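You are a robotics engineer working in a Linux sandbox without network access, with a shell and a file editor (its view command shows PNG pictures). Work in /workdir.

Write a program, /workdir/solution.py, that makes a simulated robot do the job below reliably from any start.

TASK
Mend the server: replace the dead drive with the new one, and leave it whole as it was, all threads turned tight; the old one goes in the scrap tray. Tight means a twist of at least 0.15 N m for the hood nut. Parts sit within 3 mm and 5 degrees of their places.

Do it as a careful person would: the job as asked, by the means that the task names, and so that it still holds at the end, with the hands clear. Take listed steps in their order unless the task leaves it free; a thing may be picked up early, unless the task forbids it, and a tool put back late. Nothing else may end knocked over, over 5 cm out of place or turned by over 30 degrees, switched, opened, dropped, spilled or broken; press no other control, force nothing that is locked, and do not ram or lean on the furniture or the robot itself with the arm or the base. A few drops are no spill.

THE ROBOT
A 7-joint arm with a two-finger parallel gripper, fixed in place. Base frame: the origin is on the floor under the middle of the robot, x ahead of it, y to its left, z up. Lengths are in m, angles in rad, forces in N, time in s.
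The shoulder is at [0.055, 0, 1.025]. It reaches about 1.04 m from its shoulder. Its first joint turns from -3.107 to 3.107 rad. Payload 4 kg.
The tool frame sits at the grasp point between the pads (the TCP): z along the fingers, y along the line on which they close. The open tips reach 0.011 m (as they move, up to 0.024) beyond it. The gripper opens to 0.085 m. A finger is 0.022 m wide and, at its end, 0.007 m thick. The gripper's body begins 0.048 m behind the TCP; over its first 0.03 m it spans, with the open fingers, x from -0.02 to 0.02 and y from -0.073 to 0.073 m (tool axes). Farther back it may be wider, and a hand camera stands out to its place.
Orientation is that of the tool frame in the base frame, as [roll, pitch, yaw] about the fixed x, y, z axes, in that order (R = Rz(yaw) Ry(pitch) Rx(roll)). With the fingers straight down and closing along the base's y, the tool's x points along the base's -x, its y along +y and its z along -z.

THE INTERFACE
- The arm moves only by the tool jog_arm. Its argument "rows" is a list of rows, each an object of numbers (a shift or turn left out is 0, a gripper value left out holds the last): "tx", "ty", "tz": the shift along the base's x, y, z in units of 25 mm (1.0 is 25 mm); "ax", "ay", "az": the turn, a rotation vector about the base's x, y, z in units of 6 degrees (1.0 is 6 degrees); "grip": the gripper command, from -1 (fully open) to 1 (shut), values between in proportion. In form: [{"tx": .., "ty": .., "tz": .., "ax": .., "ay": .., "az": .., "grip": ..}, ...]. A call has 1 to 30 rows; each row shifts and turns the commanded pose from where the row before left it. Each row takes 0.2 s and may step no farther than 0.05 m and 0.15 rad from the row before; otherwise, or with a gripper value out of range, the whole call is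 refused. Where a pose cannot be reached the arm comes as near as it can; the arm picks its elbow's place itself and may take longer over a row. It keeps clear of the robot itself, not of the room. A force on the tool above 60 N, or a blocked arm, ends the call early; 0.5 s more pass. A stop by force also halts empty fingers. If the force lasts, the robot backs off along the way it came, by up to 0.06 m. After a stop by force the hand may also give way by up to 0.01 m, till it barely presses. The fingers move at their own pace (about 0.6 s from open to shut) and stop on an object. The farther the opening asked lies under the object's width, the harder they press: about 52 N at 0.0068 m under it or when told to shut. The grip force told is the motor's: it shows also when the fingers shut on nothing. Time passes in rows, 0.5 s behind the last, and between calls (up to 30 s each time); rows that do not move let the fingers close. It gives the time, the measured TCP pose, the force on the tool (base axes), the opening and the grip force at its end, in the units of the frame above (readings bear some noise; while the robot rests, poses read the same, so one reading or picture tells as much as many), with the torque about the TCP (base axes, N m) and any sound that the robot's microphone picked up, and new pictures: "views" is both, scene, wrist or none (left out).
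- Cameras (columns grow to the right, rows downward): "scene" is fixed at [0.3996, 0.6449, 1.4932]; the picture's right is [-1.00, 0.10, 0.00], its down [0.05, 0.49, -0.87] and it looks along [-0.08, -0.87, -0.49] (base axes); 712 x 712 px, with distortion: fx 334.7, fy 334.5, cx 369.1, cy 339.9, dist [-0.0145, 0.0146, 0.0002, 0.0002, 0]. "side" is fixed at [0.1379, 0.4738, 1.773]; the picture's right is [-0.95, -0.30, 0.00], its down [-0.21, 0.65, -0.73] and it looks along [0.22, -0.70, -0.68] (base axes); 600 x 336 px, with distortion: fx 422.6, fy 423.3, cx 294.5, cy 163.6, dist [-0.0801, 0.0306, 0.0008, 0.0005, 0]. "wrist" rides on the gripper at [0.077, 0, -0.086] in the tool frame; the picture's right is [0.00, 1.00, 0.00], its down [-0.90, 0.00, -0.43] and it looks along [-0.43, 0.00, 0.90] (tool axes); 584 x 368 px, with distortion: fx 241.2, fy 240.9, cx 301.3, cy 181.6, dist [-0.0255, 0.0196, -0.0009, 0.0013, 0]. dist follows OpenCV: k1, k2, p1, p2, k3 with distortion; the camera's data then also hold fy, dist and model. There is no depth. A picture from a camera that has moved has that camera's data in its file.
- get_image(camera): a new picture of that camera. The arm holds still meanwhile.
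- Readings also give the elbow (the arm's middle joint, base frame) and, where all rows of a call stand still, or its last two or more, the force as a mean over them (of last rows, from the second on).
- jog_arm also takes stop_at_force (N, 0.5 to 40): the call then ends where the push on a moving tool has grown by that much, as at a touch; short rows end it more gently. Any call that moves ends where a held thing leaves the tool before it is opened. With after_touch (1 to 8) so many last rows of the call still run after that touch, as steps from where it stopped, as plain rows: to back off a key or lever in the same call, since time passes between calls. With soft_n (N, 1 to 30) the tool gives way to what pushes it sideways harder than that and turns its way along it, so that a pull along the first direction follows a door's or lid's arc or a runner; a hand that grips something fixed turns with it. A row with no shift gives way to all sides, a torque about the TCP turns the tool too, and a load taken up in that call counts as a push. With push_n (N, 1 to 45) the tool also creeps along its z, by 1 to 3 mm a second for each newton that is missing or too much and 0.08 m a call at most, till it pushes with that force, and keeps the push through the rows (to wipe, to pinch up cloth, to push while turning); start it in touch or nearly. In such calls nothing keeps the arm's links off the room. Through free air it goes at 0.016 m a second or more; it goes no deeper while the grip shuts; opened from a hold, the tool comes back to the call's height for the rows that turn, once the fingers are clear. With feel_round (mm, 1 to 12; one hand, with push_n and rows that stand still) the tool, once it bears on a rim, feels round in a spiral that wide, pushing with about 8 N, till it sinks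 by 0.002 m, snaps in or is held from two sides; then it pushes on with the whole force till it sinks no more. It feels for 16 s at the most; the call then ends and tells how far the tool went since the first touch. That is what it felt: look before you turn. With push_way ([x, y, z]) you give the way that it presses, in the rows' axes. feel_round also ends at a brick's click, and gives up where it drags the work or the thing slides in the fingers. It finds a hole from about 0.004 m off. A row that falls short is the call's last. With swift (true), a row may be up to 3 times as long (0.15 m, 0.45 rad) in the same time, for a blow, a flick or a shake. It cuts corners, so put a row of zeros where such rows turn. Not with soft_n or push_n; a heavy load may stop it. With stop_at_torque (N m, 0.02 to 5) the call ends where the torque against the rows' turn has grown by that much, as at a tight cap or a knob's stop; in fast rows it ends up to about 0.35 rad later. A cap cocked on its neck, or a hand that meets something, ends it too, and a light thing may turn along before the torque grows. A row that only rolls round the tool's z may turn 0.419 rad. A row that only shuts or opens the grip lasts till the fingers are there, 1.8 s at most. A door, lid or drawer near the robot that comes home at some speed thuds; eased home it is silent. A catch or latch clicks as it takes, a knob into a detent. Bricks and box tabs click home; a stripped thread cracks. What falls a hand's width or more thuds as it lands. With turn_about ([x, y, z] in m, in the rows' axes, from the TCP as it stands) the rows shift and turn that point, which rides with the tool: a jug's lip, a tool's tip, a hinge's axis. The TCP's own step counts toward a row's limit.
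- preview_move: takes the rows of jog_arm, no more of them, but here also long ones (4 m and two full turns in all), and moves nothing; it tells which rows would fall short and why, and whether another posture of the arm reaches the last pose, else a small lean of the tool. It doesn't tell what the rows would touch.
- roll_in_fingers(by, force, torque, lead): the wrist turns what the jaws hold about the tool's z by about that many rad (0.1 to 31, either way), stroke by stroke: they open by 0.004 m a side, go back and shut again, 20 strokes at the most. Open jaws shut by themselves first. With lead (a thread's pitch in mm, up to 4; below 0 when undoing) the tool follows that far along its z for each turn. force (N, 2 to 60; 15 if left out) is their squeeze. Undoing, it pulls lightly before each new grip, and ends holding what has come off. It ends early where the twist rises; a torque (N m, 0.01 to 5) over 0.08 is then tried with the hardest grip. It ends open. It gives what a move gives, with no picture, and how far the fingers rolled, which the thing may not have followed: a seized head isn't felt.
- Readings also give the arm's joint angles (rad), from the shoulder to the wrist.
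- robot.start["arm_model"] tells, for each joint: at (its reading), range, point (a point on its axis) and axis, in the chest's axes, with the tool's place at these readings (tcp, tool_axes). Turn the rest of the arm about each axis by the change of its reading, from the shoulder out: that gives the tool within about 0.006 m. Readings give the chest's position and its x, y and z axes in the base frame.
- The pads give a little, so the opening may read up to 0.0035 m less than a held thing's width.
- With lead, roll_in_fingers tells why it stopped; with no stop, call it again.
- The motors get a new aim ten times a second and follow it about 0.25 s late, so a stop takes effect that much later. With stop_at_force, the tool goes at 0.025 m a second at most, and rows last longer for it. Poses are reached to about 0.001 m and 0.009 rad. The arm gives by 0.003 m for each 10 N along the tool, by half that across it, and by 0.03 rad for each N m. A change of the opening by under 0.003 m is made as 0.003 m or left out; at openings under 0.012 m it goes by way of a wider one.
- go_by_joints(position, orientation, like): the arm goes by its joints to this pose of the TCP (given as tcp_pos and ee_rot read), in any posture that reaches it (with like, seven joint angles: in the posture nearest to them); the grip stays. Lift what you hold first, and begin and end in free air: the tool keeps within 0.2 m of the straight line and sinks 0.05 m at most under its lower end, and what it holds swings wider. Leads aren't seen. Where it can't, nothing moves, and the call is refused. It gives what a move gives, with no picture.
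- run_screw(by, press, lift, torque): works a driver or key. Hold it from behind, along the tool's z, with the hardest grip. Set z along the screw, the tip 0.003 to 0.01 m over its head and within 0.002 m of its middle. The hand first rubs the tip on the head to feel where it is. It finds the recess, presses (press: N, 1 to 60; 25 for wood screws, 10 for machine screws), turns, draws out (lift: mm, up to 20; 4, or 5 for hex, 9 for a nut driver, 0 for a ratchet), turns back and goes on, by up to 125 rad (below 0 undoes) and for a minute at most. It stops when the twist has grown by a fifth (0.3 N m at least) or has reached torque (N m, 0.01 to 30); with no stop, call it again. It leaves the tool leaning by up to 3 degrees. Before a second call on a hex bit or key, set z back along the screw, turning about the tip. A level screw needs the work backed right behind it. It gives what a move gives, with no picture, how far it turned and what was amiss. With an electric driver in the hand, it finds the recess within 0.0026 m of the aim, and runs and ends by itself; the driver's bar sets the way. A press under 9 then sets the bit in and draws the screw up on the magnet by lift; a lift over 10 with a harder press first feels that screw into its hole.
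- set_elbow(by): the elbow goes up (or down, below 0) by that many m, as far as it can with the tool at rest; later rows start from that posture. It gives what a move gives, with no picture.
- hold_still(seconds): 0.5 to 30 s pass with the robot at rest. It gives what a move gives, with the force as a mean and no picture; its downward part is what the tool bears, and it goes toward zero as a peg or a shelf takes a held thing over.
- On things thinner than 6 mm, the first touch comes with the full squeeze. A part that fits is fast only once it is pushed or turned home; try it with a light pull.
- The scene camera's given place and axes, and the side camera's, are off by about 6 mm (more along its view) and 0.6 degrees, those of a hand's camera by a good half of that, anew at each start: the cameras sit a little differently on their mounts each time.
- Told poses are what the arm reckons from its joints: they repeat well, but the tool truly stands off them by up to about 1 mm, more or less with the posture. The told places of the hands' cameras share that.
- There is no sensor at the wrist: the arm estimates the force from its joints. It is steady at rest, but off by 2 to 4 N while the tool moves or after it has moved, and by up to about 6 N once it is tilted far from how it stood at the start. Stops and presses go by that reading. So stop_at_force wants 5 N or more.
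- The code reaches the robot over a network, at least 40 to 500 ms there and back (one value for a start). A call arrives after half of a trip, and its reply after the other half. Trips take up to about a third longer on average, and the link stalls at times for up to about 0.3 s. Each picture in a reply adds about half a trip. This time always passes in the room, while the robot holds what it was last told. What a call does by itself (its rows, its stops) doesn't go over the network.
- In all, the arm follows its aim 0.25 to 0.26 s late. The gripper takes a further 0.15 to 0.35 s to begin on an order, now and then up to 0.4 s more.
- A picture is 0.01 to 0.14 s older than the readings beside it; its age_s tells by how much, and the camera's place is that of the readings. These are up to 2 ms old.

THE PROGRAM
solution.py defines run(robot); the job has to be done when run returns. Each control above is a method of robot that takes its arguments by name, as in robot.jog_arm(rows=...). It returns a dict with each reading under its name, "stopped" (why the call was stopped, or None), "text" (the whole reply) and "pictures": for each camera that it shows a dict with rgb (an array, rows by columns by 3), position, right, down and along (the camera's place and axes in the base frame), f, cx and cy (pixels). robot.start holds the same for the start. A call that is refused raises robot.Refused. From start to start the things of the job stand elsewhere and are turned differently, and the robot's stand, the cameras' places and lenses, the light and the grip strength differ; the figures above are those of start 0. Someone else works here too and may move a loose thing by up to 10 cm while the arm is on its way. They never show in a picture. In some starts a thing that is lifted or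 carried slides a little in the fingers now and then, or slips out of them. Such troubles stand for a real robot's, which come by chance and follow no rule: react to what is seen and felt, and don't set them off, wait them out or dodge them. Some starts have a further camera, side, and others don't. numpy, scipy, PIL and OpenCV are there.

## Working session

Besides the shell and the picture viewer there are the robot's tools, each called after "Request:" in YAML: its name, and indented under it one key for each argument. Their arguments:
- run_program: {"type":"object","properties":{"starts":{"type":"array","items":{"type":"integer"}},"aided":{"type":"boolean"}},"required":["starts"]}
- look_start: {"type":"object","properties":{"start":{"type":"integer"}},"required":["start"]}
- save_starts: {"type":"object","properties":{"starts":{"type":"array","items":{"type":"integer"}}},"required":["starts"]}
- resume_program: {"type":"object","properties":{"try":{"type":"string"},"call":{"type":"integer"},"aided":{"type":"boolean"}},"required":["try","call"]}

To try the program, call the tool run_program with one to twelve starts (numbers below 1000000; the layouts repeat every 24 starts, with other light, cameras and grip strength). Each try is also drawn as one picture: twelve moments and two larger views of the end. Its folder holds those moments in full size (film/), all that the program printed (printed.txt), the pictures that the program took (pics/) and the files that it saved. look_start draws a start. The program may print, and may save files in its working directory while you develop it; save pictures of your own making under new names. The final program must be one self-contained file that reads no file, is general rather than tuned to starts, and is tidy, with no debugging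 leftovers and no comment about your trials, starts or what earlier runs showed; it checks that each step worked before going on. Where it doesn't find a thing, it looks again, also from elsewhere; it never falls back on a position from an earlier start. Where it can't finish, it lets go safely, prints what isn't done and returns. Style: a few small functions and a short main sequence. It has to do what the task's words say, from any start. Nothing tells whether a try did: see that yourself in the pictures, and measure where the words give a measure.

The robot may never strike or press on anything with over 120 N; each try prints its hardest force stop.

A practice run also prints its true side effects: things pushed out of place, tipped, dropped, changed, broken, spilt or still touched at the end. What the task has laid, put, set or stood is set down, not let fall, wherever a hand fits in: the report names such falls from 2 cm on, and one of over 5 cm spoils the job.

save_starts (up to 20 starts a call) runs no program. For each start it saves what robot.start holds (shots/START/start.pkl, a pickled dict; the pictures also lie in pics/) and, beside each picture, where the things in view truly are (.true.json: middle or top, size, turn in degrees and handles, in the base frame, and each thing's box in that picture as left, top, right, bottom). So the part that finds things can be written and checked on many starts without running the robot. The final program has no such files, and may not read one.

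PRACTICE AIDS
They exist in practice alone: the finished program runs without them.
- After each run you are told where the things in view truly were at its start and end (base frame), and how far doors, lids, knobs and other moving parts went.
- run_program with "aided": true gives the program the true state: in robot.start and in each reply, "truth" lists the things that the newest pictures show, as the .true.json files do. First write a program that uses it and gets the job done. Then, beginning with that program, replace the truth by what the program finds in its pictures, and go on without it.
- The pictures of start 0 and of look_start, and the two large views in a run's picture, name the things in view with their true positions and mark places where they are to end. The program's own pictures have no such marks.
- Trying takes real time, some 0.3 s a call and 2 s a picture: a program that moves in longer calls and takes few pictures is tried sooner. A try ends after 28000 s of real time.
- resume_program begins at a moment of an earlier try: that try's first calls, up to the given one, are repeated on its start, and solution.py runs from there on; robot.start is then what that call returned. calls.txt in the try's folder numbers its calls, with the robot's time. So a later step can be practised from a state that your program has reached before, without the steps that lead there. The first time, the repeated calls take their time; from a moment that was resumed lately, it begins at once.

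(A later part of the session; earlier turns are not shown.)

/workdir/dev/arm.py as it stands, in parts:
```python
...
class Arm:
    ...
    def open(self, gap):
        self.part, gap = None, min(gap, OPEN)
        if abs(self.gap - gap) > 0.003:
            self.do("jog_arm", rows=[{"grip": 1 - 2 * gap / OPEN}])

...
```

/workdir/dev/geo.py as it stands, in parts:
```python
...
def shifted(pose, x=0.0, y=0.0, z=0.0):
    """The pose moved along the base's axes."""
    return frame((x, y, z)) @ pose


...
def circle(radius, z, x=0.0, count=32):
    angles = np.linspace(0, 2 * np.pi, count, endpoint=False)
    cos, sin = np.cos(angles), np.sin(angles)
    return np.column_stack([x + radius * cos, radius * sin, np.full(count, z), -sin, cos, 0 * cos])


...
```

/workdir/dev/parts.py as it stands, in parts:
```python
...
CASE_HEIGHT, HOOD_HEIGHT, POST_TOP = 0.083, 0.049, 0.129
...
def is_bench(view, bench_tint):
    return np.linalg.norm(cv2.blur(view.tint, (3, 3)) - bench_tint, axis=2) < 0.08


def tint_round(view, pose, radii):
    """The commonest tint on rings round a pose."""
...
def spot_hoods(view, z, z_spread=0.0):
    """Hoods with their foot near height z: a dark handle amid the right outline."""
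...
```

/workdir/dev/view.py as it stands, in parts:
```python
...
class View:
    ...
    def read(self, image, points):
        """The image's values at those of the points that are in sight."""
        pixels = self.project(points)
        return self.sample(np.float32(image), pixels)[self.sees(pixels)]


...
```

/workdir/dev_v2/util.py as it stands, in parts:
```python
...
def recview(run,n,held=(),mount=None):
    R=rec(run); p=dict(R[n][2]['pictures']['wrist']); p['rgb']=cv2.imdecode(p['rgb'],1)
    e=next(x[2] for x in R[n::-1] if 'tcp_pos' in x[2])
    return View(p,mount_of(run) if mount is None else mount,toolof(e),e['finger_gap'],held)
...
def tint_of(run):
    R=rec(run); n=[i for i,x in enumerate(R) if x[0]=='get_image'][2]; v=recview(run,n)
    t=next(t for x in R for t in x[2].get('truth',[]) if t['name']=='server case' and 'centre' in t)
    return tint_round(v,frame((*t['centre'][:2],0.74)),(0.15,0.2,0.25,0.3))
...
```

```bash
cd /workdir; sed -n 1,330p dev/job.py
```

```text
# ---------------------------------------------------------------- finding things

HEADROOM = 0.16  # above the bench, over all that is worked on
FLAT = (0.004, 0.004, 0, 0, 0, 0.05)


class BenchMap:
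    """Where the bench top is bare."""

    CELL = 0.005

    def __init__(self, views, z, tint):
        x, y = np.mgrid[-1:1:self.CELL, -1:1:self.CELL]
        self.points, self.tint = np.dstack([x, y, np.full(x.shape, z)]), tint
        self.bare = np.any([np.logical_and(*self.seen(view)) for view in views], axis=0)

    def seen(self, view):
        pixels = view.project(self.points)
        bare = ndimage.binary_erosion(ndimage.median_filter(is_bench(view, self.tint), 3), iterations=3, border_value=1)
        return view.sees(pixels), view.sample(np.uint8(bare), pixels) > 0

    def under(self, pose, shape, margin=0.0):
        half = np.abs(shape[:, :2]).max(axis=0) + margin
        return (np.abs(apply(np.linalg.inv(pose), self.points)[..., :2]) < half).all(axis=2)

    def check(self, view, pose, shape):
        """Strike out what a new picture shows to be taken round a pose."""
        visible, bare = self.seen(view)
        self.bare &= bare | ~visible | ~self.under(pose, shape, 0.02)

    def room(self, places):
        """How far each place lies from the nearest thing or edge; below zero within one."""
        distance = ndimage.distance_transform_edt(self.bare) - ndimage.distance_transform_edt(~self.bare)
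        cells = (np.moveaxis(np.asarray(places)[..., :2], -1, 0) + 1) / self.CELL
        return ndimage.map_coordinates(distance, cells, order=1, mode="nearest") * self.CELL

    def spots(self, pose, shape, margin):
        """Poses on the bench, turned like `pose`, where a shape has room; the nearest first."""
        places = self.points[self.bare][::3]
        room = self.room(places[:, None] + ground_plan(shape) @ pose[:3, :3].T).min(axis=1)
        cost = np.linalg.norm(places[:, :2] - pose[:2, 3], axis=1) + 10 * np.maximum(margin - room, 0)
        return (level(places[i], yaw_of(pose)) for i in np.argsort(cost) if room[i] > margin / 3)


def ground_plan(shape):
    """A grid of points under a shape."""
    return np.array([(x, y, 0) for x, y in product(*np.linspace(shape.min(axis=0), shape.max(axis=0), 9).T[:2])])


def turned_like(pose, other):
    """The pose of a part that looks alike both ways round, taken the way nearer to `other`."""
    return pose if pose[:3, 0] @ other[:3, 0] > 0 else pose @ frame(turn=(0, 0, np.pi))


class Lookout:
    """The robot at the bench, with what it knows of the things there."""

    def __init__(self, robot):
        self.arm = Arm(robot)
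        self.bench = 0.75
        self.tint = self.map = self.server = None
        self.places = {}

    def go(self, target):
        depth = max(self.arm.depth(self.arm.tool), self.arm.depth(target))
        self.arm.travel(target, self.bench + HEADROOM + depth)

    def look_from(self, tool):
        self.go(self.arm.leaned(tool))
        if not self.arm.part:
            self.arm.open(OPEN)
        return self.arm.look()

    def overviews(self, bearings=None):
        """Pictures from high over the bench, at those of the bearings that the arm can get to."""
        for bearing in self.arm.bearing(self.server) + np.array([0, 0.55, -0.55]) if bearings is None else bearings:
            for radius, height in ((0.48, 0.43), (0.58, 0.32)):
                try:
                    view = self.look_from(self.arm.unpolar((bearing, radius, self.bench + height, 0, -0.35, 0)))
                except OutOfReach:
                    continue
                yield view
                break

    def above(self, pose):
        """The tool pose that has the camera straight over a thing."""
        place = (*pose[:2, 3], self.bench + 0.3 + self.arm.depth(self.arm.tool))
        return hand(place, self.arm.bearing(pose), 0.35) @ frame(-self.arm.eye)

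    def amid_bench(self, view, pose, radius):
        """Whether the bench shows round a thing, as it doesn't round the pictures on the leaflet."""
        bare = view.read(is_bench(view, self.tint), circle(radius, self.bench)[:, :3] + (*pose[:2, 3], 0))
        return bare.sum() > 0.3 * len(bare) and apart(pose, self.server) < 0.7

    def find(self, name, spot, size, near=None, least=0.7):
        """Look for a thing where it was, then all over the bench, and prove it from straight above."""
        def seen(view):
            return sorted((fit for fit in spot(view) if self.amid_bench(view, fit[0], size)), key=lambda fit: -fit[1])

        first = [] if near is None else [self.look_from(self.above(near))]
        for view in chain(first, self.overviews()):
            for rough, share in seen(view)[:3]:
                if share > least and view in first and apart(rough, near) < 0.03:
                    return rough
                if share > 0.6 * least:
                    pose, share = best(seen(self.look_from(self.above(rough))))
                    if share > least:
                        return pose
        raise Setback(f"the {name} is not to be seen")

    def find_part(self, part, spot, size, least=0.7):
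        """Find a part, which keeps the way round that it was last known to have."""
        last = self.places.get(part.name)
        pose = self.find(part.name, spot, size, last, least)
        self.places[part.name] = turned_like(pose, self.server if last is None else last)
        return self.places[part.name]

    def find_server(self, z_spread=0.0):
        hood = self.find("server", lambda view: spot_hoods(view, self.bench + CASE_HEIGHT, z_spread), 0.13, self.server)
        self.server = turned_like(level((*hood[:2, 3], self.bench), yaw_of(hood)), self.server)

    def find_case(self):
        case = self.find("open case", lambda view: spot_cases(view, self.bench), 0.13, self.server, 0.6)
        self.server = turned_like(case, self.server)

    def find_tray(self):
        return self.find_part(TRAY, lambda view: spot_trays(view, self.bench), 0.13, 0.85)

    def find_hood(self):
        def hoods(view):
            return chain(spot_hoods(view, self.bench), spot_hoods(view, self.bench + CASE_HEIGHT))

        self.places.setdefault(HOOD.name, self.server)
        return self.find_part(HOOD, hoods, 0.13)

    def find_new_drive(self):
        def drives(view):
            return spot_standing_drives(view, is_green(view, self.tint), self.bench + HOLDER_FLOOR)

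        return self.find_part(NEW_DRIVE, drives, 0.1, 0.8)

    def find_nut(self):
        def nuts(view):
            return spot_nuts(view, self.bench, lambda pose: self.amid_bench(view, pose, 0.022))

        return self.find("loose nut", nuts, 0.022, least=0.72)

    def map_bench(self):
        self.map = BenchMap(list(self.overviews()), self.bench, self.tint)
        self.map.bare &= ~self.map.under(self.server, SERVER_SHAPE)

    def free_spot(self, near, shape, margin):
        for spot in self.map.spots(near, shape, margin):
            if 0.3 < self.arm.polar(spot @ DOWN)[1] < 0.64:
                return spot
        raise Setback("there is no room on the bench")

    def bearings(self):
        """Where to look first: toward the orange tray in the fixed cameras' pictures, then round the hand."""
        start = self.arm.bearing(self.arm.tool)
        for name, picture in self.arm.robot.start["pictures"].items():
            view = View(picture)
            for patch in blobs(is_orange(view), 100)[:2] if name != "wrist" else []:
                place = frame(view.on_plane([patch.mean(axis=0)], self.bench)[0])
                if apart(place, frame(self.arm.shoulder)) < 1 and abs(self.arm.bearing(place) - start) < 1.8:
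                    yield self.arm.bearing(place)
        yield from np.clip(start + np.array([0, -0.6, 0.6, -1.2, 1.2]), -2.8, 2.8)

    def survey(self):
        for glimpse in self.overviews(self.bearings()):
            hood, _ = best(spot_servers(glimpse))
            for view in [] if hood is None else self.overviews([self.arm.bearing(hood)]):
                hood, _ = best(spot_servers(view))
                if hood is not None:
                    facing = level((0, 0, 0), self.arm.bearing(hood) - np.pi / 2)
                    self.server = turned_like(shifted(hood, z=-CASE_HEIGHT), facing)
                    self.bench, self.tint = self.server[2, 3], tint_round(view, self.server, (0.15, 0.2, 0.25, 0.3))
                    return
        raise Setback("the server is not to be seen")

    def calibrate(self):
        """Find how the hand's camera truly sits, from pictures of the hood all round."""
        self.find_server(z_spread=0.01)
        stands = [(0, 0, 0.13, 0), (-0.01, 0, 0.06, 0), (-0.05, -0.02, 0.06, 1), (0, -0.02, 0.13, 1),
                  (0.05, -0.02, 0.06, 1), (0.01, 0, 0.06, 2), (0, 0, 0.13, 2)]
        views = [self.look_from(self.server @ hand((x, y, HOOD_TOP + z), quarter * np.pi / 2))
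                 for x, y, z, quarter in stands]
        server, share = fit_edges(views, SERVER_EDGES, self.server, (0.01, 0.01, 0, 0, 0, 0.05),
                                  (16, 12, 8, 5, 3, 2, 2, 2), (0.004, 0.004, 0.004, 0.008, 0.008, 0.008))
        if share < 0.75:
            raise Setback("the pictures of the hood don't agree")
        self.server, self.arm.mount = server, views[0].mount


# ---------------------------------------------------------------- handling things


class Handler(Lookout):
    """Takes parts up and puts them down."""

    def handier(self, grips, *poses):
        """The grip that spins the wrist least at these poses of a part."""
        return min(grips, key=lambda grip: max(self.arm.spin(pose @ grip) for pose in poses))

    def roomiest(self, pose, height):
        """The grip from above that keeps fingers, knuckles and camera farthest from other things."""
        hand_points = [(0.09, 0, -0.08), (0, -0.05, -0.04), (0, 0.05, -0.04), (0, -0.03, 0), (0, 0.03, 0)]
        grips = [hand((0, 0, height), heading) for heading in np.arange(12) * np.pi / 6]
        grips = [grip for grip in grips if self.arm.spin(pose @ grip) < 2.2]
        room = np.minimum(self.map.room([apply(pose @ grip, hand_points) for grip in grips]), 0.04).sum(axis=1)
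        return grips[np.argmax(room - [0.003 * self.arm.spin(pose @ grip) for grip in grips])]

    def feel_bench(self):
        """Take the bench's height with the finger tips."""
        self.map_bench()
        spot = self.free_spot(self.server, box(0.04, 0.04, 0, 0), 0.035)
        self.arm.open(0.036)
        self.go(spot @ self.roomiest(spot, 0.05))
        heights = []
        while len(heights) < 2 or abs(heights[-1] - heights[-2]) > 0.001:
            if len(heights) > 5 or not self.arm.touch(0.06, pace=0.001 if heights else 0.003):
                raise Setback("the bench was not felt")
            heights.append(self.arm.tool[2, 3] - tip_reach(self.arm.gap))
            self.arm.move(shifted(self.arm.tool, z=0.008))
        self.bench = self.server[2, 3] = heights[-1]

    def line_up(self, pose, edges, grip, back):
        """Bring the hand to `back` short of its grip on a part, by what the camera shows. Gives the part's pose."""
        self.go(backed(pose @ grip, back))
        for _ in range(3):
            seen, share = fit_edges([self.arm.look()], edges, pose, FLAT)
            if share < 0.45:
                raise Setback("a part is no longer where it was seen")
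            change, pose = apart(seen, pose), seen
            self.arm.move(backed(pose @ grip, back))
            if change < 0.0015:
                break
        return pose

    def take(self, part, pose, edges, grip, width, back=0.035):
        """Line up over a part, go down round it and grasp it. Gives the pose that it had."""
        self.arm.open(width + PLAY)
        pose = self.line_up(pose, edges, grip, back)
        self.arm.glide(pose @ grip, 0.003, 8)
        self.arm.grasp(part, pose, width)
        return pose

    def lift(self, to, force=15):
        """Lift the held part straight up, till it is this high over the bench."""
        by = self.bench + to + self.arm.depth(self.arm.tool) - self.arm.tool[2, 3]
        self.arm.glide(shifted(self.arm.aim, z=max(by, 0)), 0.004, force)

    def check_load(self):
        """See how the held part lies in the fingers now: it may have slid along them, or swung between them."""
        arm, view = self.arm, self.arm.look(past_load=False)
        edges = arm.part.edges(eye_in(view, arm.held))
        in_tool = np.hstack([apply(arm.load, edges[:, :3]), edges[:, 3:] @ arm.load[:3, :3].T])
        spread, swings, least = (0.003, 0.001, 0.003, 0.01, 0.04, 0.01), np.linspace(-0.16, 0.16, 9), 0.8
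        if arm.part is NUT:
            spread, swings, least = (0.0003, 0, 0.003, 0, 0, 0), [0], 0.5
        moved, share = best(fit_edges([view], in_tool, arm.tool @ frame((0, 0, z), (0, swing, 0)), spread, (5, 3, 2, 2))
                            for z in (0, -0.003, 0.003, 0.006, 0.009) for swing in swings)
        if share > least:
            arm.load = np.linalg.inv(arm.tool) @ moved @ arm.load

    def lower(self, pose, over):
        """Lower the held part from `over` a pose till it bears on something. Gives how high it stopped."""
        self.arm.move(self.arm.placing(shifted(pose, z=over)))
        for _ in range(2):
            self.arm.touch(over + 0.012)
            over = self.arm.held[2, 3] - pose[2, 3]
            if over < 0.002:
                break
        if over < -0.009:
            raise Setback(f"nothing was felt under the {self.arm.part.name}")
        return over

    def seat(self, pose, over, slack):
        """Put the held part home; where it lands on an edge, try a little to each side."""
        self.go(self.arm.placing(shifted(pose, z=over)))
        self.check_load()
        around = [(r * np.cos(a), r * np.sin(a), 0) for r in (0.0012, 0.0024) for a in np.arange(6) * np.pi / 3]
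        for count, offset in enumerate([(0, 0, 0)] * 2 + around):
            high = self.lower(pose @ frame(offset), over)
            if high < slack:
                return
            self.arm.move(shifted(self.arm.aim, z=0.006))
            if count % 4 == 0:
                self.check_load()
            over = self.arm.held[2, 3] - pose[2, 3]
        raise Setback(f"the {self.arm.part.name} doesn't go home")

    def let_go(self):
        """Open the fingers and draw them back."""
        self.places[self.arm.part.name] = self.arm.held
        self.arm.open(self.arm.width + PLAY)
        self.arm.move(backed(self.arm.aim, 0.04), 0.008)

    def park(self, near):
        """Set the held part down on bare bench, close to the pose `near` and turned like it."""
        part = self.arm.part
        for _ in range(4):
            spot = self.free_spot(level(near[:3, 3], yaw_of(near)), part.shape, part.room)
            self.go(self.arm.placing(shifted(spot, z=HEADROOM)))
            self.map.check(self.arm.look(), spot, part.shape)
            if self.map.room(apply(spot, ground_plan(part.shape))).min() > part.room / 3:
                break
        self.check_load()
        self.go(self.arm.placing(shifted(spot, z=0.02)))
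        if self.lower(spot, 0.02) > 0.008:
            self.map.bare &= ~self.map.under(spot, part.shape)
            raise Setback(f"the place for the {part.name} is taken")
        self.let_go()

    def free_hand(self):
        """Put down what the hand holds: on a bare spot or, failing that, on what is under it."""
        try:
            if self.arm.part:
                self.lift(HEADROOM)
                self.park(self.arm.held)
        except Setback:
            if self.arm.part:
                self.arm.touch(0.3, pace=0.004)
                self.let_go()


# ---------------------------------------------------------------- the job
```

```bash
cd /workdir; sed -n 330,640p dev/job.py
```

```text
NUT_GRIP, HANDLE_GRIP, DRIVE_GRIP = 0.0255, HOOD_HEIGHT + 0.0255, 0.093  # the TCP's height over the part's foot


def both_ways(place):
    return [hand(place, heading) for heading in (0, np.pi)]


class Job(Handler):
    """The steps of the job. Each begins by looking how things stand, so it can be taken again after a setback."""

    def __init__(self, robot):
        super().__init__(robot)
        self.home = self.bay = None

    # ---- the server as a whole

    def within_reach(self, server):
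        places = [(x, 0, HOOD_TOP + 0.06) for x in STUDS] + [(x, 0, HEADROOM + 0.095) for x in BAYS]
        return all(self.arm.reaches(server @ hand(place)) for place in places)

    def carry_server(self, target):
        """Take the shut server by the ends of its handle, just off the bench, to another place.

        The hand leans far, since the arm can't lift that weight with its wrist stretched out over it.
        """
        grip = hand((0, -0.01, HOOD_TOP + 0.0245), np.pi / 2, 0.9)
        self.take(SERVER, self.server, SERVER_EDGES, grip, HANDLE_LENGTH)
        try:
            self.arm.move(shifted(self.arm.aim, z=0.015), 0.002)
            self.arm.glide(shifted(self.arm.aim, *(target[:2, 3] - self.arm.held[:2, 3])), 0.002, 25)
        finally:
            if self.arm.part:
                self.arm.move(shifted(self.arm.aim, z=-0.018), 0.001)
                self.let_go()
        self.server = target
        self.find_server()

    def bring_server_near(self):
        self.find_server()
        if self.within_reach(self.server):
            return
        self.home = self.server if self.home is None else self.home
        self.map_bench()
        self.map.bare |= self.map.under(self.server, SERVER_SHAPE, 0.015)
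        spots = self.map.spots(self.server, SERVER_SHAPE, SERVER.room)
        target = next((spot for spot in spots if self.within_reach(spot @ frame((0, 0.012, 0)))), None)
        if target is None:
            raise Setback("there is no room for the server within reach")
        self.carry_server(target)
        if not self.within_reach(self.server):
            raise Setback("the server is still out of reach")

    def put_server_back(self):
        self.find_server()
        if self.home is not None and apart(self.server, self.home) > 0.01:
            self.carry_server(self.home)
            if apart(self.server, self.home) > 0.01:
                raise Setback("the server isn't back in its place")

    # ---- the nuts

    def over_stud(self, stud):
        """Line the fingers up over a stud. Gives the grip of a nut that is home there."""
        if not self.arm.part:
            self.arm.open(2 * NUT_RADIUS + PLAY)
        grip = hand((stud, 0, HOOD_TOP + NUT_GRIP), np.pi / 2)
        self.server = self.line_up(self.server, SERVER_EDGES, grip, 0.035)
        return self.server @ grip

    def nut_height(self, stud):
        """How high a nut stands over the hood on this stud; None if there is none."""
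        view, seat = self.arm.look(), self.server @ frame((stud, 0, HOOD_TOP))
        beside = np.vstack([edge((-0.01, y, 0), (0.01, y, 0)) for y in (-0.027, 0.017)])
        on_nut, on_hood = (np.median(view.read(view.grey, apply(seat, points[:, :3])))
                           for points in (circle(0.008, NUT_HEIGHT / 2), beside))
        if on_nut > 0.53 * on_hood:
            return None
        nut, _ = best(fit_edges([view], nut_edges(eye_in(view, seat)), shifted(seat, z=z),
                                (0.001, 0.0003, 0.003, 0, 0, 0), (4, 3, 2)) for z in (0, 0.003, 0.006, 0.009))
        return nut[2, 3] - seat[2, 3]

    def turn_nut(self, grip, **roll):
        """Roll the nut between the fingers, which are first set straight on its stud."""
        self.arm.move(hand(grip[:3, 3], yaw_of(self.arm.aim)))
        stopped = self.arm.do("roll_in_fingers", **roll)
        if "on nothing" in stopped:
            self.arm.open(2 * NUT_RADIUS + PLAY)
            raise Setback("the nut has left its stud")
        return stopped

    def take_nut_off(self, stud):
        self.find_server()
        self.map_bench()
        self.map.bare &= ~self.map.under(self.free_spot(self.server, HOOD_SHAPE, HOOD.room), HOOD_SHAPE)
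        grip = self.over_stud(stud)
        if self.nut_height(stud) is None:
            return
        self.arm.glide(grip, 0.003, 8)
        for _ in range(7):
            if "come off" in self.turn_nut(grip, by=-12.0, lead=-NUT_PITCH, force=25):
                break
            grip[2, 3] = self.arm.tool[2, 3]
        else:
            raise Setback("the nut doesn't come off")
        self.arm.grasp(NUT, self.arm.tool @ np.linalg.inv(hand((0, 0, NUT_GRIP))), 2 * NUT_RADIUS)
        self.lift(HEADROOM, 8)
        near = self.server @ frame((2 * stud, -0.12, 0))
        self.park(level(near[:3, 3], self.arm.bearing(near)))

    def fetch_nut(self):
        self.map_bench()
        nut = self.find_nut()
        grip = self.roomiest(nut, NUT_GRIP)
        self.take(NUT, nut, nut_edges(apply(backed(grip, 0.035), self.arm.eye)), grip, 2 * NUT_RADIUS)
        self.arm.load = frame(self.arm.load[:3, 3] * (1, 0, 1)) @ DOWN
        self.lift(0.02)

    def put_nut_on(self, stud):
        self.find_server()
        grip = self.over_stud(stud)
        if self.nut_height(stud) is None:
            self.fetch_nut()
            grip = self.over_stud(stud)
            self.seat(self.server @ level((stud, 0, HOOD_TOP + 0.005), np.pi / 2), 0.03, 0.0025)
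            self.arm.part, start = None, self.arm.tool
        else:
            self.arm.glide(grip, 0.003, 8)
            start = grip
        for torque in [0.25] * 6 + [0.18] * 2:
            if "torque asked" in self.turn_nut(start, by=12.0, lead=NUT_PITCH, force=15, torque=torque):
                break
            start = grip
        else:
            raise Setback("the nut doesn't get tight")
        self.over_stud(stud)
        height = self.nut_height(stud)
        if height is None or height > 0.0035:
            raise Setback("the nut isn't down on the hood")

    # ---- the hood

    def stands_at(self, pose, height):
        return tilt_of(pose) < 0.03 and abs(pose[2, 3] - self.bench - height) < 0.005

    def take_hood(self, hood):
        grip = self.handier(both_ways((0, 0, HANDLE_GRIP)), hood, self.server)
        self.take(HOOD, hood, HOOD_EDGES, grip, HANDLE_WIDTH)

    def take_hood_off(self):
        self.map_bench()
        hood = self.find_hood()
        if not self.stands_at(hood, 0):
            self.take_hood(hood)
            self.lift(HEADROOM, 12)
            self.park(self.server)

    def put_hood_on(self):
        if self.stands_at(self.find_hood(), CASE_HEIGHT):
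            return
        self.find_case()
        grip = self.handier(both_ways((0, 0, CASE_HEIGHT + HANDLE_GRIP)), self.server)
        self.server = self.line_up(self.server, CASE_EDGES, grip, 0.04)
        self.take_hood(self.find_hood())
        self.lift(0.02)
        self.seat(shifted(self.server, z=CASE_HEIGHT), HEADROOM - CASE_HEIGHT, 0.002)
        self.let_go()
        if not self.stands_at(self.find_hood(), CASE_HEIGHT):
            raise Setback("the hood isn't on the case")

    # ---- the drives

    def bay_with(self, colour):
        """Find the case, and tell which bay has a drive of this colour, if any."""
        self.find_case()
        view = self.look_from(self.above(self.server))
        shoulders = np.array(list(product((-0.003, 0, 0.003), (-0.031, -0.027, 0.027, 0.031), [BAY_FLOOR + DRIVE_BODY])))
        shares = [view.read(colour(view), apply(self.server, shoulders + (x, 0, 0))).sum() / len(shoulders) for x in BAYS]
        return BAYS[np.argmax(shares)] if max(shares) > 0.3 else None

    def bay_pose(self):
        return self.server @ frame((self.bay, 0, BAY_FLOOR))

    def scrap_dead_drive(self):
        self.map_bench()
        self.find_tray()
        bay = self.bay_with(is_red)
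        if bay is None:
            raise Setback("no dead drive is to be seen")
        self.bay = bay
        grip = self.handier(both_ways((bay, 0, BAY_FLOOR + DRIVE_GRIP)), self.server)
        self.server = self.take(DEAD_DRIVE, self.server, CASE_EDGES, grip, DRIVE_WIDTH, 0.06)
        self.arm.load = self.arm.load @ frame((bay, 0, BAY_FLOOR))
        self.unplug()
        self.lift(HEADROOM)
        self.lay_in_tray()

    def unplug(self):
        """Pull the held drive off its plug. With its elbow lower the arm pulls harder."""
        start = self.arm.aim
        for _ in range(3):
            self.arm.move(shifted(start, z=0.03), 0.001)
            if self.arm.tool[2, 3] > start[2, 3] + 0.015:
                return
            self.arm.move(start)
            self.arm.do("set_elbow", by=-0.08)
        self.let_go()
        raise Setback("the drive doesn't come off its plug")

    def lay_in_tray(self):
        """Lay the held drive flat: set its foot down at a slant, then let it swing down between the pads."""
        arm, tray = self.arm, self.find_tray()
        quarter = min(range(4), key=lambda each: abs(wrap(yaw_of(tray) + each * np.pi / 2 - arm.bearing(tray))))
        foot = tray @ level((0, 0, TRAY_FLOOR + DRIVE_THICKNESS / 2), quarter * np.pi / 2) @ frame((0.055, 0, 0))

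        def tool(slant, lean):
            return foot @ hand((-DRIVE_GRIP * np.sin(slant), 0, DRIVE_GRIP * np.cos(slant)), 0, lean)

        self.go(shifted(tool(0.9, 0.9), z=0.02))
        if not arm.touch(0.035):
            raise Setback("the tray's floor was not felt")
        for slant in np.linspace(1.0, 1.4, 5):
            if arm.move(tool(slant, 0.9 - 0.7 * (slant - 0.9)), 0.002, stop_at_force=20):
                break
        self.let_go()

    def take_new_drive(self):
        """Take the standing drive by its head. Tells whether the grip is the straight one that fitting needs."""
        drive = self.find_new_drive()
        grips = [hand((0, 0, DRIVE_GRIP), quarter * np.pi / 2, lean) for lean in np.arange(0, 0.8, 0.15)
                 for quarter in ((0, 2, 1, 3) if lean else (0, 2))]
        grips.sort(key=lambda grip: round(tilt_of(grip @ DOWN), 2) + 0.01 * self.arm.spin(drive @ grip))
        for grip in grips:
            tool = drive @ grip
            if self.arm.spin(tool) < 2.4 and all(map(self.arm.reaches, (backed(tool, 0.06), shifted(tool, z=0.04)))):
                width = DRIVE_WIDTH if abs(grip[1, 1]) > 0.5 else DRIVE_THICKNESS
                self.take(NEW_DRIVE, drive, DRIVE_EDGES, grip, width, 0.06)
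                self.lift(0.04)
                return tilt_of(grip @ DOWN) < 0.05
        raise Setback("the new drive is out of reach")

    def fit_new_drive(self):
        if self.bay_with(lambda view: is_green(view, self.tint)) == self.bay:
            return
        self.map_bench()
        while not self.take_new_drive():
            self.park(self.arm.held)
        self.find_case()
        self.seat(self.bay_pose(), HEADROOM - BAY_FLOOR, 0.006)
        self.let_go()

    def press_drive_home(self):
        """Press on the drive's tab with the shut finger tips till its plug snaps."""
        arm = self.arm
        self.find_case()
        grip = self.handier(both_ways((self.bay, 0, BAY_FLOOR + DRIVE_HEIGHT + tip_reach(0))), self.server)
        self.server = self.line_up(self.server, CASE_EDGES, grip, 0.02)
        arm.open(0)
        arm.sounds, start = "", arm.aim
        arm.touch(0.028)
        while "snap" not in arm.sounds and arm.aim[2, 3] > start[2, 3] - 0.06 and arm.reading["ft_force"][2] < 50:
            arm.move(shifted(arm.aim, z=-0.003))
        arm.move(start)
        if "snap" not in arm.sounds:
            raise Setback("the new drive didn't snap in")


def attempt(job, step, tries=4):
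    """Take a step, again after a setback. Gives the last setback if it can't be done."""
    for _ in range(tries):
        try:
            return step()
        except Setback as setback:
            last = setback
        try:
            job.free_hand()
        except Setback as setback:
            last = setback
    return last


def run(robot):
    job = Job(robot)
    steps = [("find the server", job.survey),
             ("feel the bench", job.feel_bench),
             ("check the hand's camera", job.calibrate),
             ("bring the server within reach", job.bring_server_near),
             ("take the first nut off", lambda: job.take_nut_off(STUDS[0])),
             ("take the second nut off", lambda: job.take_nut_off(STUDS[1])),
             ("take the hood off", job.take_hood_off),
             ("put the dead drive in the scrap tray", job.scrap_dead_drive),
             ("fit the new drive", job.fit_new_drive),
             ("press the new drive home", job.press_drive_home),
             ("put the hood on", job.put_hood_on),
             ("screw the first nut tight", lambda: job.put_nut_on(STUDS[0])),
             ("screw the second nut tight", lambda: job.put_nut_on(STUDS[1])),
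             ("put the server back in its place", job.put_server_back)]
    for count, (name, step) in enumerate(steps):
        setback = attempt(job, step)
        if setback:
            print(f"Could not {name}: {setback}. Not done: {', '.join(name for name, _ in steps[count:])}.")
            return
    print("The server is mended.")
```

```bash
cd /workdir; cat dev/wrap.py dev/util.py dev/p.py dev/l.sh dev/at.sh dev/tl.sh dev/ed.py dev/build.sh; ls runs | tail -30; df -h /workdir | tail -1
```

```text
# ======== development wrapper (not part of the final program)
import pickle, traceback, os, time as _time
_LOG = None
_STATE = dict(depth=0, n=0, truth={}, quiet=0)


def _fmt(x):
    if isinstance(x, np.ndarray) and x.shape == (4, 4):
        return f"<{x[0,3]:.4f},{x[1,3]:.4f},{x[2,3]:.4f} y{np.degrees(yaw_of(x)):.1f} t{min(tilt_of(x), np.pi - tilt_of(x)):.3f}>"
    if isinstance(x, np.ndarray):
        return str(np.round(x, 4).tolist()) if x.size < 8 else f"[{x.shape}]"
    if isinstance(x, (float, np.floating)):
        return f"{x:.4f}"
    if isinstance(x, (tuple, list)):
        return x.name if hasattr(x, "name") else "(" + ",".join(map(_fmt, x[:3])) + ")"
    if isinstance(x, (str, int, bool, np.bool_)) or x is None:
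        return str(x)
    return "_"


def _say(*a):
    if _LOG:
        print("  " * _STATE["depth"] + " ".join(map(str, a)), file=_LOG, flush=True)


class _Proxy:
    def __init__(self, robot, replay=None, upto=0):
        self._robot, self.record = robot, []
        self.replay, self.upto, self.dir = None, upto, replay
        self.Refused = robot.Refused if robot else RuntimeError
        if replay:
            self.replay = pickle.load(open(f"{replay}/rec.pkl", "rb"))
            self.start = self._unpack(self.replay[0][2])
        else:
            self.start = robot.start
        self.record.append(("start", {}, self._pack(self.start)))
        self._truth(self.start)

    def _pack(self, r):
        r = dict(r)
        r["pictures"] = {k: {**p, "rgb": cv2.imencode(".png", p["rgb"], [cv2.IMWRITE_PNG_COMPRESSION, 1])[1]} for k, p in (r.get("pictures") or {}).items()}
        return r

    def _unpack(self, r):
        r = dict(r)
        r["pictures"] = {k: {**p, "rgb": cv2.imdecode(p["rgb"], 1)} for k, p in r["pictures"].items()}
        return r

    def _truth(self, r):
        out = []
        nuts = 0
        for t in r.get("truth") or []:
            if "centre" in t:
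                key = t["name"]
                if "server drive" in key:
                    continue
                if "nut" in key:
                    nuts += 1; key += str(nuts)
                v = (tuple(t["centre"]), t["yaw"], t["tilt"])
                if _STATE["truth"].get(key) != v:
                    _STATE["truth"][key] = v
                    out.append(f"{key} {list(t['centre'])} y{t['yaw']} t{t['tilt']}")
        if out:
            _say("   TRUTH", "; ".join(out))

    def __getattr__(self, name):
        def call(**k):
            n = len(self.record)
            if self.replay and n <= self.upto:
                if n >= len(self.replay) or self.replay[n][0] != name:
                    raise SystemError(f"replay differs at {n}: {name}")
                r = self._unpack(self.replay[n][2])
            else:
                if self._robot is None:
                    raise SystemExit("end of replay")
                r = getattr(self._robot, name)(**k)
            self.record.append((name, k, self._pack(r)))
            _STATE["n"] = n
            opts = " ".join(f"{a}={b}" for a, b in k.items() if a != "rows")
            if "rows" in k:
                rows = k["rows"]
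                opts = (f"grip={rows[0]['grip']:.2f} " if "grip" in rows[0] else f"x{len(rows)} ") + opts
            if "tcp_pos" in r:
                skip = ("chest", "elbow", "joint", "mean force", "stops so", "t:", "tcp_pos", "ee_rot", "ft_force", "wrist_torque", "finger_gap", "grip_force")
                rest = " | ".join(l for l in r["text"].split("\n") if l.strip() and not l.startswith(skip))
                _say(f"#{n} t{r['t']:.0f} {name} {opts} p{list(r['tcp_pos'])} F{list(r['ft_force'])} M{list(r['wrist_torque'])} gap {r['finger_gap']} gf {r['grip_force']} q7 {r['joint angles'][6]}", rest[:330])
            else:
                if name != "preview_move" or "every row" not in r["text"]:
                    _say(f"#{n} {name} {opts}", r["text"][:200] if name == "preview_move" else "")
            self._truth(r)
            return r
        return call


def _trace(owner, name):
    f = getattr(owner, name)

    def g(self, *a, **k):
        _say(">", name, *map(_fmt, a))
        _STATE["depth"] += 1
        try:
            r = f(self, *a, **k)
        except Setback as e:
            if not getattr(e, "said", 0):
                _say("!", name, e)
                print(f"#{_STATE['n']} {name}: {e}")
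            e.said = 1
            raise
        finally:
            _STATE["depth"] -= 1
        if r is not None and _fmt(r) != "_":
            _say("<", name, _fmt(r))
        return r
    setattr(owner, name, g)


_SKIP = {"go", "look_from", "overview", "overviews", "above", "handier", "upright", "within_reach", "bay_pose", "bay_grip", "bearings", "amid_bench", "stands_at", "find_part", "turn_nut"}
for _c in [c for c in list(globals().values()) if isinstance(c, type) and c.__name__ in ("Job", "Lookout", "Handler")]:
    for _n, _f in list(vars(_c).items()):
        if callable(_f) and not _n.startswith("_") and _n not in _SKIP and not isinstance(_f, staticmethod):
            _trace(_c, _n)

_fit, _best = fit_edges, best


def fit_edges(*a, **k):
    r = _fit(*a, **k)
    import sys
    if sys._getframe(1).f_code.co_name in ("line_up", "calibrate", "refit"):
        _say("   fit", _fmt(r), _fmt(np.concatenate([a[0][0].mount[:3, 3], turn_of(a[0][0].mount)])) if len(a[0]) > 1 else "")
    return r


def best(fits):
    r = _best(fits)
    import sys
    if not sys._getframe(1).f_code.co_name.startswith("spot_"):
        _say("   best", _fmt(r))
    return r


_run = run


def run(robot):
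    global _LOG
    _LOG = open(globals().get("LOGFILE", "log.txt"), "w")
    proxy = _Proxy(robot, *globals().get("REPLAY", ()))
    try:
        globals().get("MAIN", _run)(proxy)
    except Exception:
        traceback.print_exc(file=_LOG)
        print(traceback.format_exc()[-600:])
    finally:
        if robot is not None:
            pickle.dump(proxy.record, open("rec.pkl", "wb"))
        _LOG.flush()
import pickle,sys
exec(open('/workdir/dev/geo.py').read()); exec(open('/workdir/dev/view.py').read())
def toolof(e):
    T=np.eye(4); T[:3,:3]=Rotation.from_euler('xyz',e['ee_rot']).as_matrix(); T[:3,3]=e['tcp_pos']; return T
def load(s):
    D=pickle.load(open(f'/workdir/data/a_{s}.pkl','rb'))
    V={e['tag']:View(e['pic'],tool=toolof(e),gap=e['gap']) for e in D['log']}
    T={}
    for e in D['log'][::-1]:
        for t in e['truth']:
            if 'centre' in t: T[t['name']]=level(t['centre'][:2]+[t['foot_top_z'][0]],np.radians(t['yaw']))
    return D,V,T
def draw(v,model=None,pose=None,sc=2,mask=True,crop=None):
    im=cv2.resize(v.rgb[:,:,::-1].astype(np.uint8),None,fx=sc,fy=sc,interpolation=cv2.INTER_CUBIC)
    if mask:
        c,_=cv2.findContours(cv2.resize(1-v.clear,None,fx=sc,fy=sc,interpolation=cv2.INTER_NEAREST),0,1); cv2.drawContours(im,c,-1,(0,255,255),1)
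    if model is not None:
        P=v.project(apply(pose,model[:,:3]))
        for p in (P+0.5)*sc-0.5: cv2.circle(im,tuple(np.round(p*16).astype(int)),14,(255,0,255),-1,cv2.LINE_AA,4)
    if crop: im=im[crop[1]*sc:crop[3]*sc,crop[0]*sc:crop[2]*sc]
    return im
def grid(T,cols,out='/workdir/pics/a.jpg'):
    h=max(t.shape[0] for t in T); w=max(t.shape[1] for t in T)
    T=[np.pad(t,((0,h-t.shape[0]),(0,w-t.shape[1]),(0,0))) for t in T]
    while len(T)%cols: T.append(T[0]*0)
    cv2.imwrite(out,np.vstack([np.hstack(T[i:i+cols]) for i in range(0,len(T),cols)]),[1,92])
np.set_printoptions(suppress=True,linewidth=170)
import json,glob
def camtool():
    e=pickle.load(open('/workdir/data/a_4.pkl','rb'))['log']
    M=[np.linalg.inv(toolof(x))@View(x['pic']).told for x in e]
    return np.mean(M,0)
CT=camtool()
def fromfile(f,gap=0.085,mount=np.eye(4)):
    j=json.load(open(f.replace('.png','.json'))); j['rgb']=cv2.imread(f)[:,:,::-1]
    v=View(j); return View(j,mount,v.told@np.linalg.inv(CT),gap)
def rect(v,pose,xs,ys,res=0.00025,axes=(0,1),w=0.0):
    X,Y=np.meshgrid(np.arange(xs[0],xs[1],res),np.arange(ys[1],ys[0],-res))
    P=np.full(X.shape+(3,),w); P[...,axes[0]]=X; P[...,axes[1]]=Y
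    im=v.sample(v.rgb,v.project(apply(pose,P)),cv2.INTER_CUBIC)
    im=np.clip(255*(np.clip(im,0,255)/255)**0.7,0,255)[:,:,::-1].astype(np.uint8).copy()
    for x in np.arange(np.ceil(xs[0]*100),xs[1]*100):
        u=int(round((x/100-xs[0])/res)); im[::4,min(u,im.shape[1]-1)]=(0,255,255); cv2.putText(im,str(int(x*10)),(u+1,10),0,0.35,(0,255,255))
    for y in np.arange(np.ceil(ys[0]*100),ys[1]*100):
        u=int(round((ys[1]-y/100)/res)); im[min(u,im.shape[0]-1),::4]=(0,255,255); cv2.putText(im,str(int(y*10)),(0,u-1),0,0.35,(0,255,255))
    return im
exec(open('/workdir/dev/parts.py').read())
import re
_R={}
def rec(run):
    if run not in _R: _R[run]=pickle.load(open(f"/workdir/runs/{run.replace('_','_start')}/rec.pkl",'rb'))
    return _R[run]
def mount_of(run):
    m=[l for l in open(f"/workdir/runs/{run.replace('_','_start')}/log.txt") if ' fit (' in l and l.rstrip().endswith(']')]
    if not m: return np.eye(4)
    v=eval(m[-1][m[-1].rindex('['):]); return frame(v[:3],v[3:])
def recview(run,n,held=(),mount=None):
    R=rec(run); p=dict(R[n][2]['pictures']['wrist']); p['rgb']=cv2.imdecode(p['rgb'],1)
    e=next(x[2] for x in R[n::-1] if 'tcp_pos' in x[2])
    return View(p,mount_of(run) if mount is None else mount,toolof(e),e['finger_gap'],held)
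def truth(run,n,name):
    return [t for t in rec(run)[n][2]['truth'] if t['name']==name and 'centre' in t]
def tint_of(run):
    R=rec(run); n=[i for i,x in enumerate(R) if x[0]=='get_image'][2]; v=recview(run,n)
    t=next(t for x in R for t in x[2].get('truth',[]) if t['name']=='server case' and 'centre' in t)
    return tint_round(v,frame((*t['centre'][:2],0.74)),(0.15,0.2,0.25,0.3))
def shots(runs,free=True,skip=14):
    for run in runs:
        R=rec(run); M=mount_of(run); k=0; state={}
        for n,(name,_,r) in enumerate(R):
            if 'tcp_pos' in r: e=r
            if name!='get_image': continue
            k+=1
            if k<=skip or (free and e['grip_force']>10): continue
            yield run,n,recview(run,n,mount=M),[t for t in r['truth'] if 'centre' in t]
        _R.pop(run)
def runs_of(*ids): return [d.split('/')[-1].replace('_start','_') for i in ids for d in sorted(glob.glob(f'/workdir/runs/{i}_start*')) if glob.glob(d+'/rec.pkl')]
import sys,cv2,numpy as np,pickle,glob
# p.py cols scale run:call[:cam][@crop] | file
cols,sc=int(sys.argv[1]),float(sys.argv[2]); T=[]; R={}
for f in sys.argv[3:]:
    crop=None; lab=f
    if '@' in f: f,c=f.split('@'); crop=list(map(int,c.split(',')))
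    if ':' in f:
        a=f.split(':'); run=a[0] if '/' in a[0] else 'runs/'+a[0].replace('_','_start')
        if run not in R: R[run]=pickle.load(open(run+'/rec.pkl','rb'))
        im=cv2.imdecode(R[run][int(a[1])][2]['pictures'][a[2] if len(a)>2 else 'wrist']['rgb'],1)[:,:,::-1].copy()
    else: im=cv2.imread(f)
    if crop: im=im[crop[1]:crop[3],crop[0]:crop[2]]
    im=cv2.resize(im,None,fx=sc,fy=sc,interpolation=cv2.INTER_CUBIC if sc>=1 else cv2.INTER_AREA)
    cv2.putText(im,lab.split('@')[0][-28:],(4,14),0,0.45,(0,255,255),1); T.append(im)
h=max(t.shape[0] for t in T); w=max(t.shape[1] for t in T)
T=[np.pad(t,((0,h-t.shape[0]),(0,w-t.shape[1]),(0,0))) for t in T]
while len(T)%cols: T.append(T[0]*0)
cv2.imwrite('/workdir/pics/a.jpg',np.vstack([np.hstack(T[i:i+cols]) for i in range(0,len(T),cols)]),[1,90])
#!/bin/bash
# l.sh run_start from_pattern [lines] [cols]
f=/workdir/runs/${1/_/_start}/log.txt
awk -v p="$2" 'index($0,p){on=1} on' $f | sed -E 's/^ +//; s/ M\[[^]]*\]//; s/ q7 [-0-9.]+//; s/stop_at_force/saf/; s/the commanded pose (is now the measured one|now lies.*got)//; s/: the force on the tool changed by as much as was asked//; s/, /,/g' | head -${3:-40} | cut -c1-${4:-200}
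#!/bin/bash
# at.sh run_start from to [cols]  : log lines between two call numbers
awk -v a="$2" -v b="$3" '{ if (match($0,/^ *#[0-9]+/)) { n=substr($0,RSTART,RLENGTH); gsub(/[ #]/,"",n); n+=0 } if (n>=a && n<=b) print }' /workdir/runs/${1/_/_start}/log.txt | sed -E 's/^ +//; s/ M\[[^]]*\]//; s/ q7 [-0-9.]+//; s/stop_at_force/saf/; s/the commanded pose (is now the measured one|now lies.*got)//; s/: the force on the tool changed by as much as was asked//; s/, /,/g; s/jog_arm //; s/ camera=wrist//' | cut -c1-${4:-200}
#!/bin/bash
# tl.sh run_start lines [cols]
tail -${2:-20} /workdir/runs/${1/_/_start}/log.txt | sed -E 's/^ +//; s/ M\[[^]]*\]//; s/ q7 [-0-9.]+//; s/stop_at_force/saf/; s/the commanded pose (is now the measured one|now lies.*got)//; s/: the force on the tool changed by as much as was asked//; s/, /,/g' | cut -c1-${3:-200}
def sub(f, a, b, n=1):
    f='/workdir/dev/'+f+'.py'; s=open(f).read()
    assert s.count(a)>=1, (f,a)
    assert n==0 or s.count(a)==1, ('many',f,a)
    open(f,'w').write(s.replace(a,b))
def between(f, a, b, new):
    f='/workdir/dev/'+f+'.py'; s=open(f).read()
    i=s.index(a); j=s.index(b,i+1) if b else len(s)
    open(f,'w').write(s[:i]+new+s[j:])
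#!/bin/bash
# build.sh [final | dev [extra files...]]
cd /workdir/dev
mode=$1; shift
cat head.py geo.py view.py parts.py arm.py job.py > /workdir/solution.py
if [ "$mode" != final ]; then cat wrap.py "$@" >> /workdir/solution.py; fi
python3 -m py_compile /workdir/solution.py && wc -l /workdir/solution.py
017_start21
017_start3
017_start7
017_start9
018_start9
019_start9
020_start24
020_start25
020_start26
020_start27
020_start28
020_start29
020_start30
020_start31
020_start32
020_start33
020_start34
020_start35
021_start36
021_start37
021_start38
021_start39
021_start40
021_start41
021_start42
021_start43
021_start44
021_start45
021_start46
021_start47
/dev/vda        252G  3.8G   78G   5% /
```

```bash
cd /workdir; dev/l.sh 021_39 "> survey" 60 170 | grep -v "^#.*jog_arm" | head -50; rm -f pics/a.jpg; grep -n get_image runs/021_start39/log.txt | head -20 | cut -c1-40
```

```text
> survey
#4 get_image camera=wrist 
best (<0.4047,-0.5690,0.8241 y41.1 t0.000>,0.9394)
#7 get_image camera=wrist 
best (<0.4043,-0.5697,0.8242 y41.1 t0.000>,0.9906)
> feel_bench
> map_bench
#10 get_image camera=wrist 
#13 get_image camera=wrist 
#16 get_image camera=wrist 
> free_spot <0.4043,-0.5697,0.7412 y-138.9 t0.000> [(8,3)] 0.0350
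< free_spot <0.3400,-0.4600,0.7412 y-138.9 t0.000>
> roomiest <0.3400,-0.4600,0.7412 y-138.9 t0.000> 0.0500
< roomiest <0.0000,0.0000,0.0500 y-30.0 t0.000>
TRUTH spare drive tray [0.177,-0.672,0.752] y-135.0 t0
> calibrate
> find_server
> find server _ 0.1300 <0.4043,-0.5697,0.7407 y-138.9 t0.000>
#30 get_image camera=wrist 
#33 get_image camera=wrist 
#36 get_image camera=wrist 
best (<0.4145,-0.4695,0.8247 y109.8 t0.000>,0.0429)
#39 get_image camera=wrist 
best (<0.4068,-0.4606,0.8205 y126.5 t0.000>,0.0462)
#42 get_image camera=wrist 
best (<0.6442,0.0130,0.8248 y137.6 t0.000>,0.2273)
#45 get_image camera=wrist 
#48 get_image camera=wrist 
best (<0.4121,-0.4635,0.8233 y124.8 t0.000>,0.0580)
#51 get_image camera=wrist 
best (<0.4103,-0.4735,0.8294 y136.5 t0.000>,0.1286)
#54 get_image camera=wrist 
best (<0.4053,-0.0250,0.8251 y44.0 t0.000>,0.2600)
#57 get_image camera=wrist 
5:  #4 get_image camera=wrist 
8:  #7 get_image camera=wrist 
13:    #10 get_image camera=wrist 
15:    #13 get_image camera=wrist 
17:    #16 get_image camera=wrist 
37:      #30 get_image camera=wrist 
39:      #33 get_image camera=wrist 
41:      #36 get_image camera=wrist 
44:      #39 get_image camera=wrist 
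47:      #42 get_image camera=wrist 
50:      #45 get_image camera=wrist 
52:      #48 get_image camera=wrist 
55:      #51 get_image camera=wrist 
58:      #54 get_image camera=wrist 
61:      #57 get_image camera=wrist 
63:      #60 get_image camera=wrist 
66:      #63 get_image camera=wrist 
74:      #66 get_image camera=wrist 
76:      #69 get_image camera=wrist 
78:      #72 get_image camera=wrist 
```

```bash
cd /workdir; python3 dev/p.py 2 1 021_39:7 021_39:30 021_39:33 021_39:10; dev/at.sh 021_39 16 34 220 | grep -v "^[<>]" | tail -16
```

```text
#16 get_image 
#17 t27 grip=0.15  p[0.0572,-0.4801,1.1713] F[-2.1,-0.3,0.1] gap 0.0364 gf 0.1 
#19 t34 x30  p[0.337,-0.4613,0.9276] F[-0.2,-1.4,1.2] gap 0.0364 gf 0.1 
TRUTH spare drive tray [0.177,-0.672,0.752] y-135.0 t0
#20 t35 x2  p[0.3405,-0.4597,0.9251] F[-0.8,-1.2,0.1] gap 0.0364 gf 0.0 
#21 t41 x27 saf=12 p[0.3406,-0.4601,0.7903] F[-1.0,0.5,0.3] gap 0.0364 gf 0.0 
#22 t44 x20 saf=6 p[0.3405,-0.4599,0.7629] F[-1.4,0.2,1.6] gap 0.0364 gf 0.0 stopped in row 12; 
#23 t45 x2  p[0.3403,-0.4599,0.771] F[-0.5,0.8,0.4] gap 0.0364 gf 0.1 
#24 t48 x30 saf=6 p[0.3406,-0.4602,0.7633] F[-1.5,0.9,0.8] gap 0.0364 gf 0.3 stopped in row 12; 
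#25 t49 x2  p[0.3406,-0.4602,0.7708] F[-1.0,0.4,-1.0] gap 0.0364 gf 0.0 
#27 t56 x30  p[0.3812,-0.5326,0.9572] F[-3.0,1.5,1.7] gap 0.0364 gf 0.0 
#28 t57 x2  p[0.3825,-0.5334,0.958] F[-1.4,0.4,-0.5] gap 0.0364 gf 0.1 
#29 t59 grip=-1.00  p[0.3822,-0.5335,0.9577] F[-1.2,0.6,0.3] gap 0.0853 gf 0.1 
#30 get_image 
#32 t62 x10  p[0.3081,-0.4114,1.1712] F[-1.3,-1.2,-1.0] gap 0.0853 gf 0.0 
#33 get_image 
```

View /workdir/pics/a.jpg

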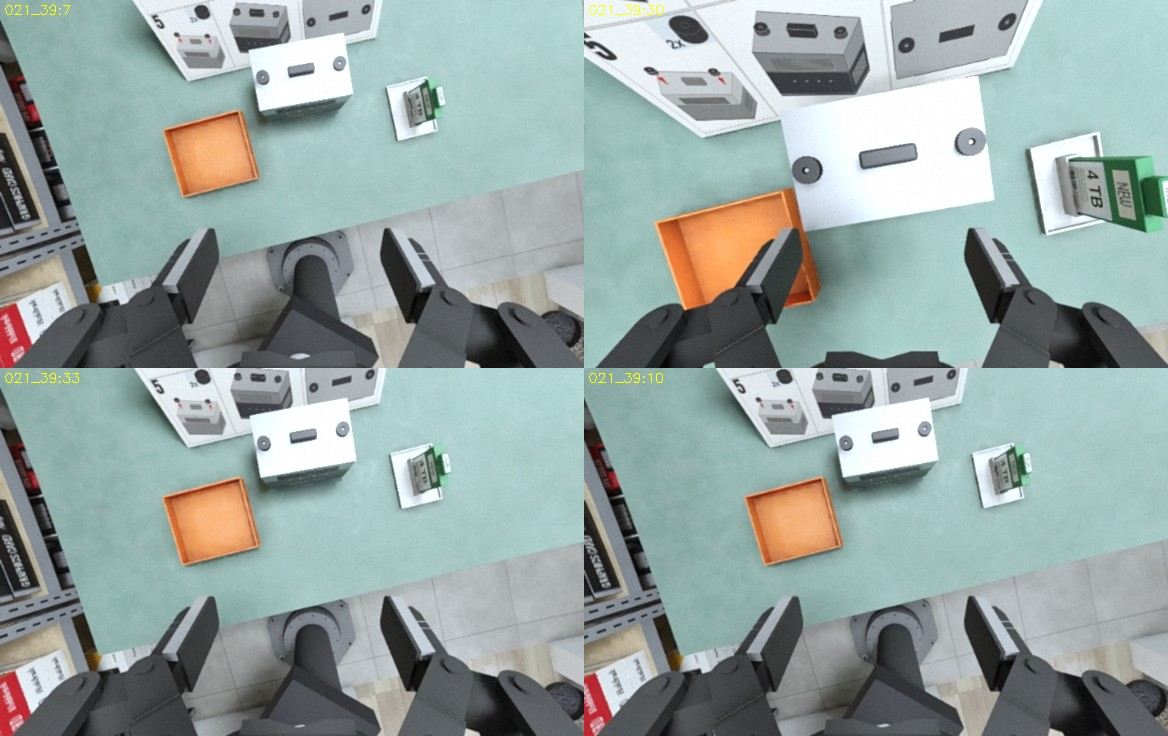

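```bash
cd /workdir; cat > /tmp/t.py <<'E'
exec(open('/workdir/dev/util.py').read())
run='021_39'; tint=tint_of(run); print(tint)
for n in (7,30,33):
    v=recview(run,n)
    for pose,share in spot_hoods(v,0.74+CASE_HEIGHT,0.01):
        if share>0.5:
            print(n,pose[:3,3].round(3),round(share,2),[round(v.read(is_bench(v,tint),circle(r,0.74)[:,:3]+(*pose[:2,3],0)).mean(),2) for r in (0.1,0.13,0.16,0.2,0.25)], tint_round(v,shifted(pose,z=-CASE_HEIGHT),(0.15,0.2,0.25,0.3)))
    cv2.imwrite(f'/tmp/b{n}.png',np.uint8(is_bench(v,tint))*255)
E
python3 /tmp/t.py
```

```text
[0.17285803 0.01469977]
7 [ 0.405 -0.574  0.828] 0.99 [np.float32(0.41), np.float32(0.69), np.float32(0.54), np.float32(0.48), np.float32(0.52)] [0.17386982 0.01447002]
7 [ 0.405 -0.574  0.828] 0.98 [np.float32(0.41), np.float32(0.69), np.float32(0.54), np.float32(0.48), np.float32(0.52)] [0.17388017 0.0144739 ]
30 [ 0.405 -0.576  0.824] 0.94 [np.float32(0.19), np.float32(0.28), np.float32(0.59), np.float32(0.48), np.float32(0.48)] [0.1838582  0.02129278]
30 [ 0.405 -0.576  0.824] 0.94 [np.float32(0.19), np.float32(0.28), np.float32(0.59), np.float32(0.48), np.float32(0.48)] [0.18385032 0.02128271]
33 [ 0.405 -0.575  0.828] 0.99 [np.float32(0.4), np.float32(0.68), np.float32(0.53), np.float32(0.52), np.float32(0.52)] [0.17351507 0.0147649 ]
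33 [ 0.405 -0.575  0.828] 0.99 [np.float32(0.4), np.float32(0.68), np.float32(0.53), np.float32(0.52), np.float32(0.52)] [0.17350002 0.01475961]
33 [ 0.662 -0.023  0.83 ] 0.58 [np.float32(0.54), np.float32(0.52), np.float32(0.5), np.float32(0.53), np.float32(0.68)] [0.19158928 0.02758314]
```

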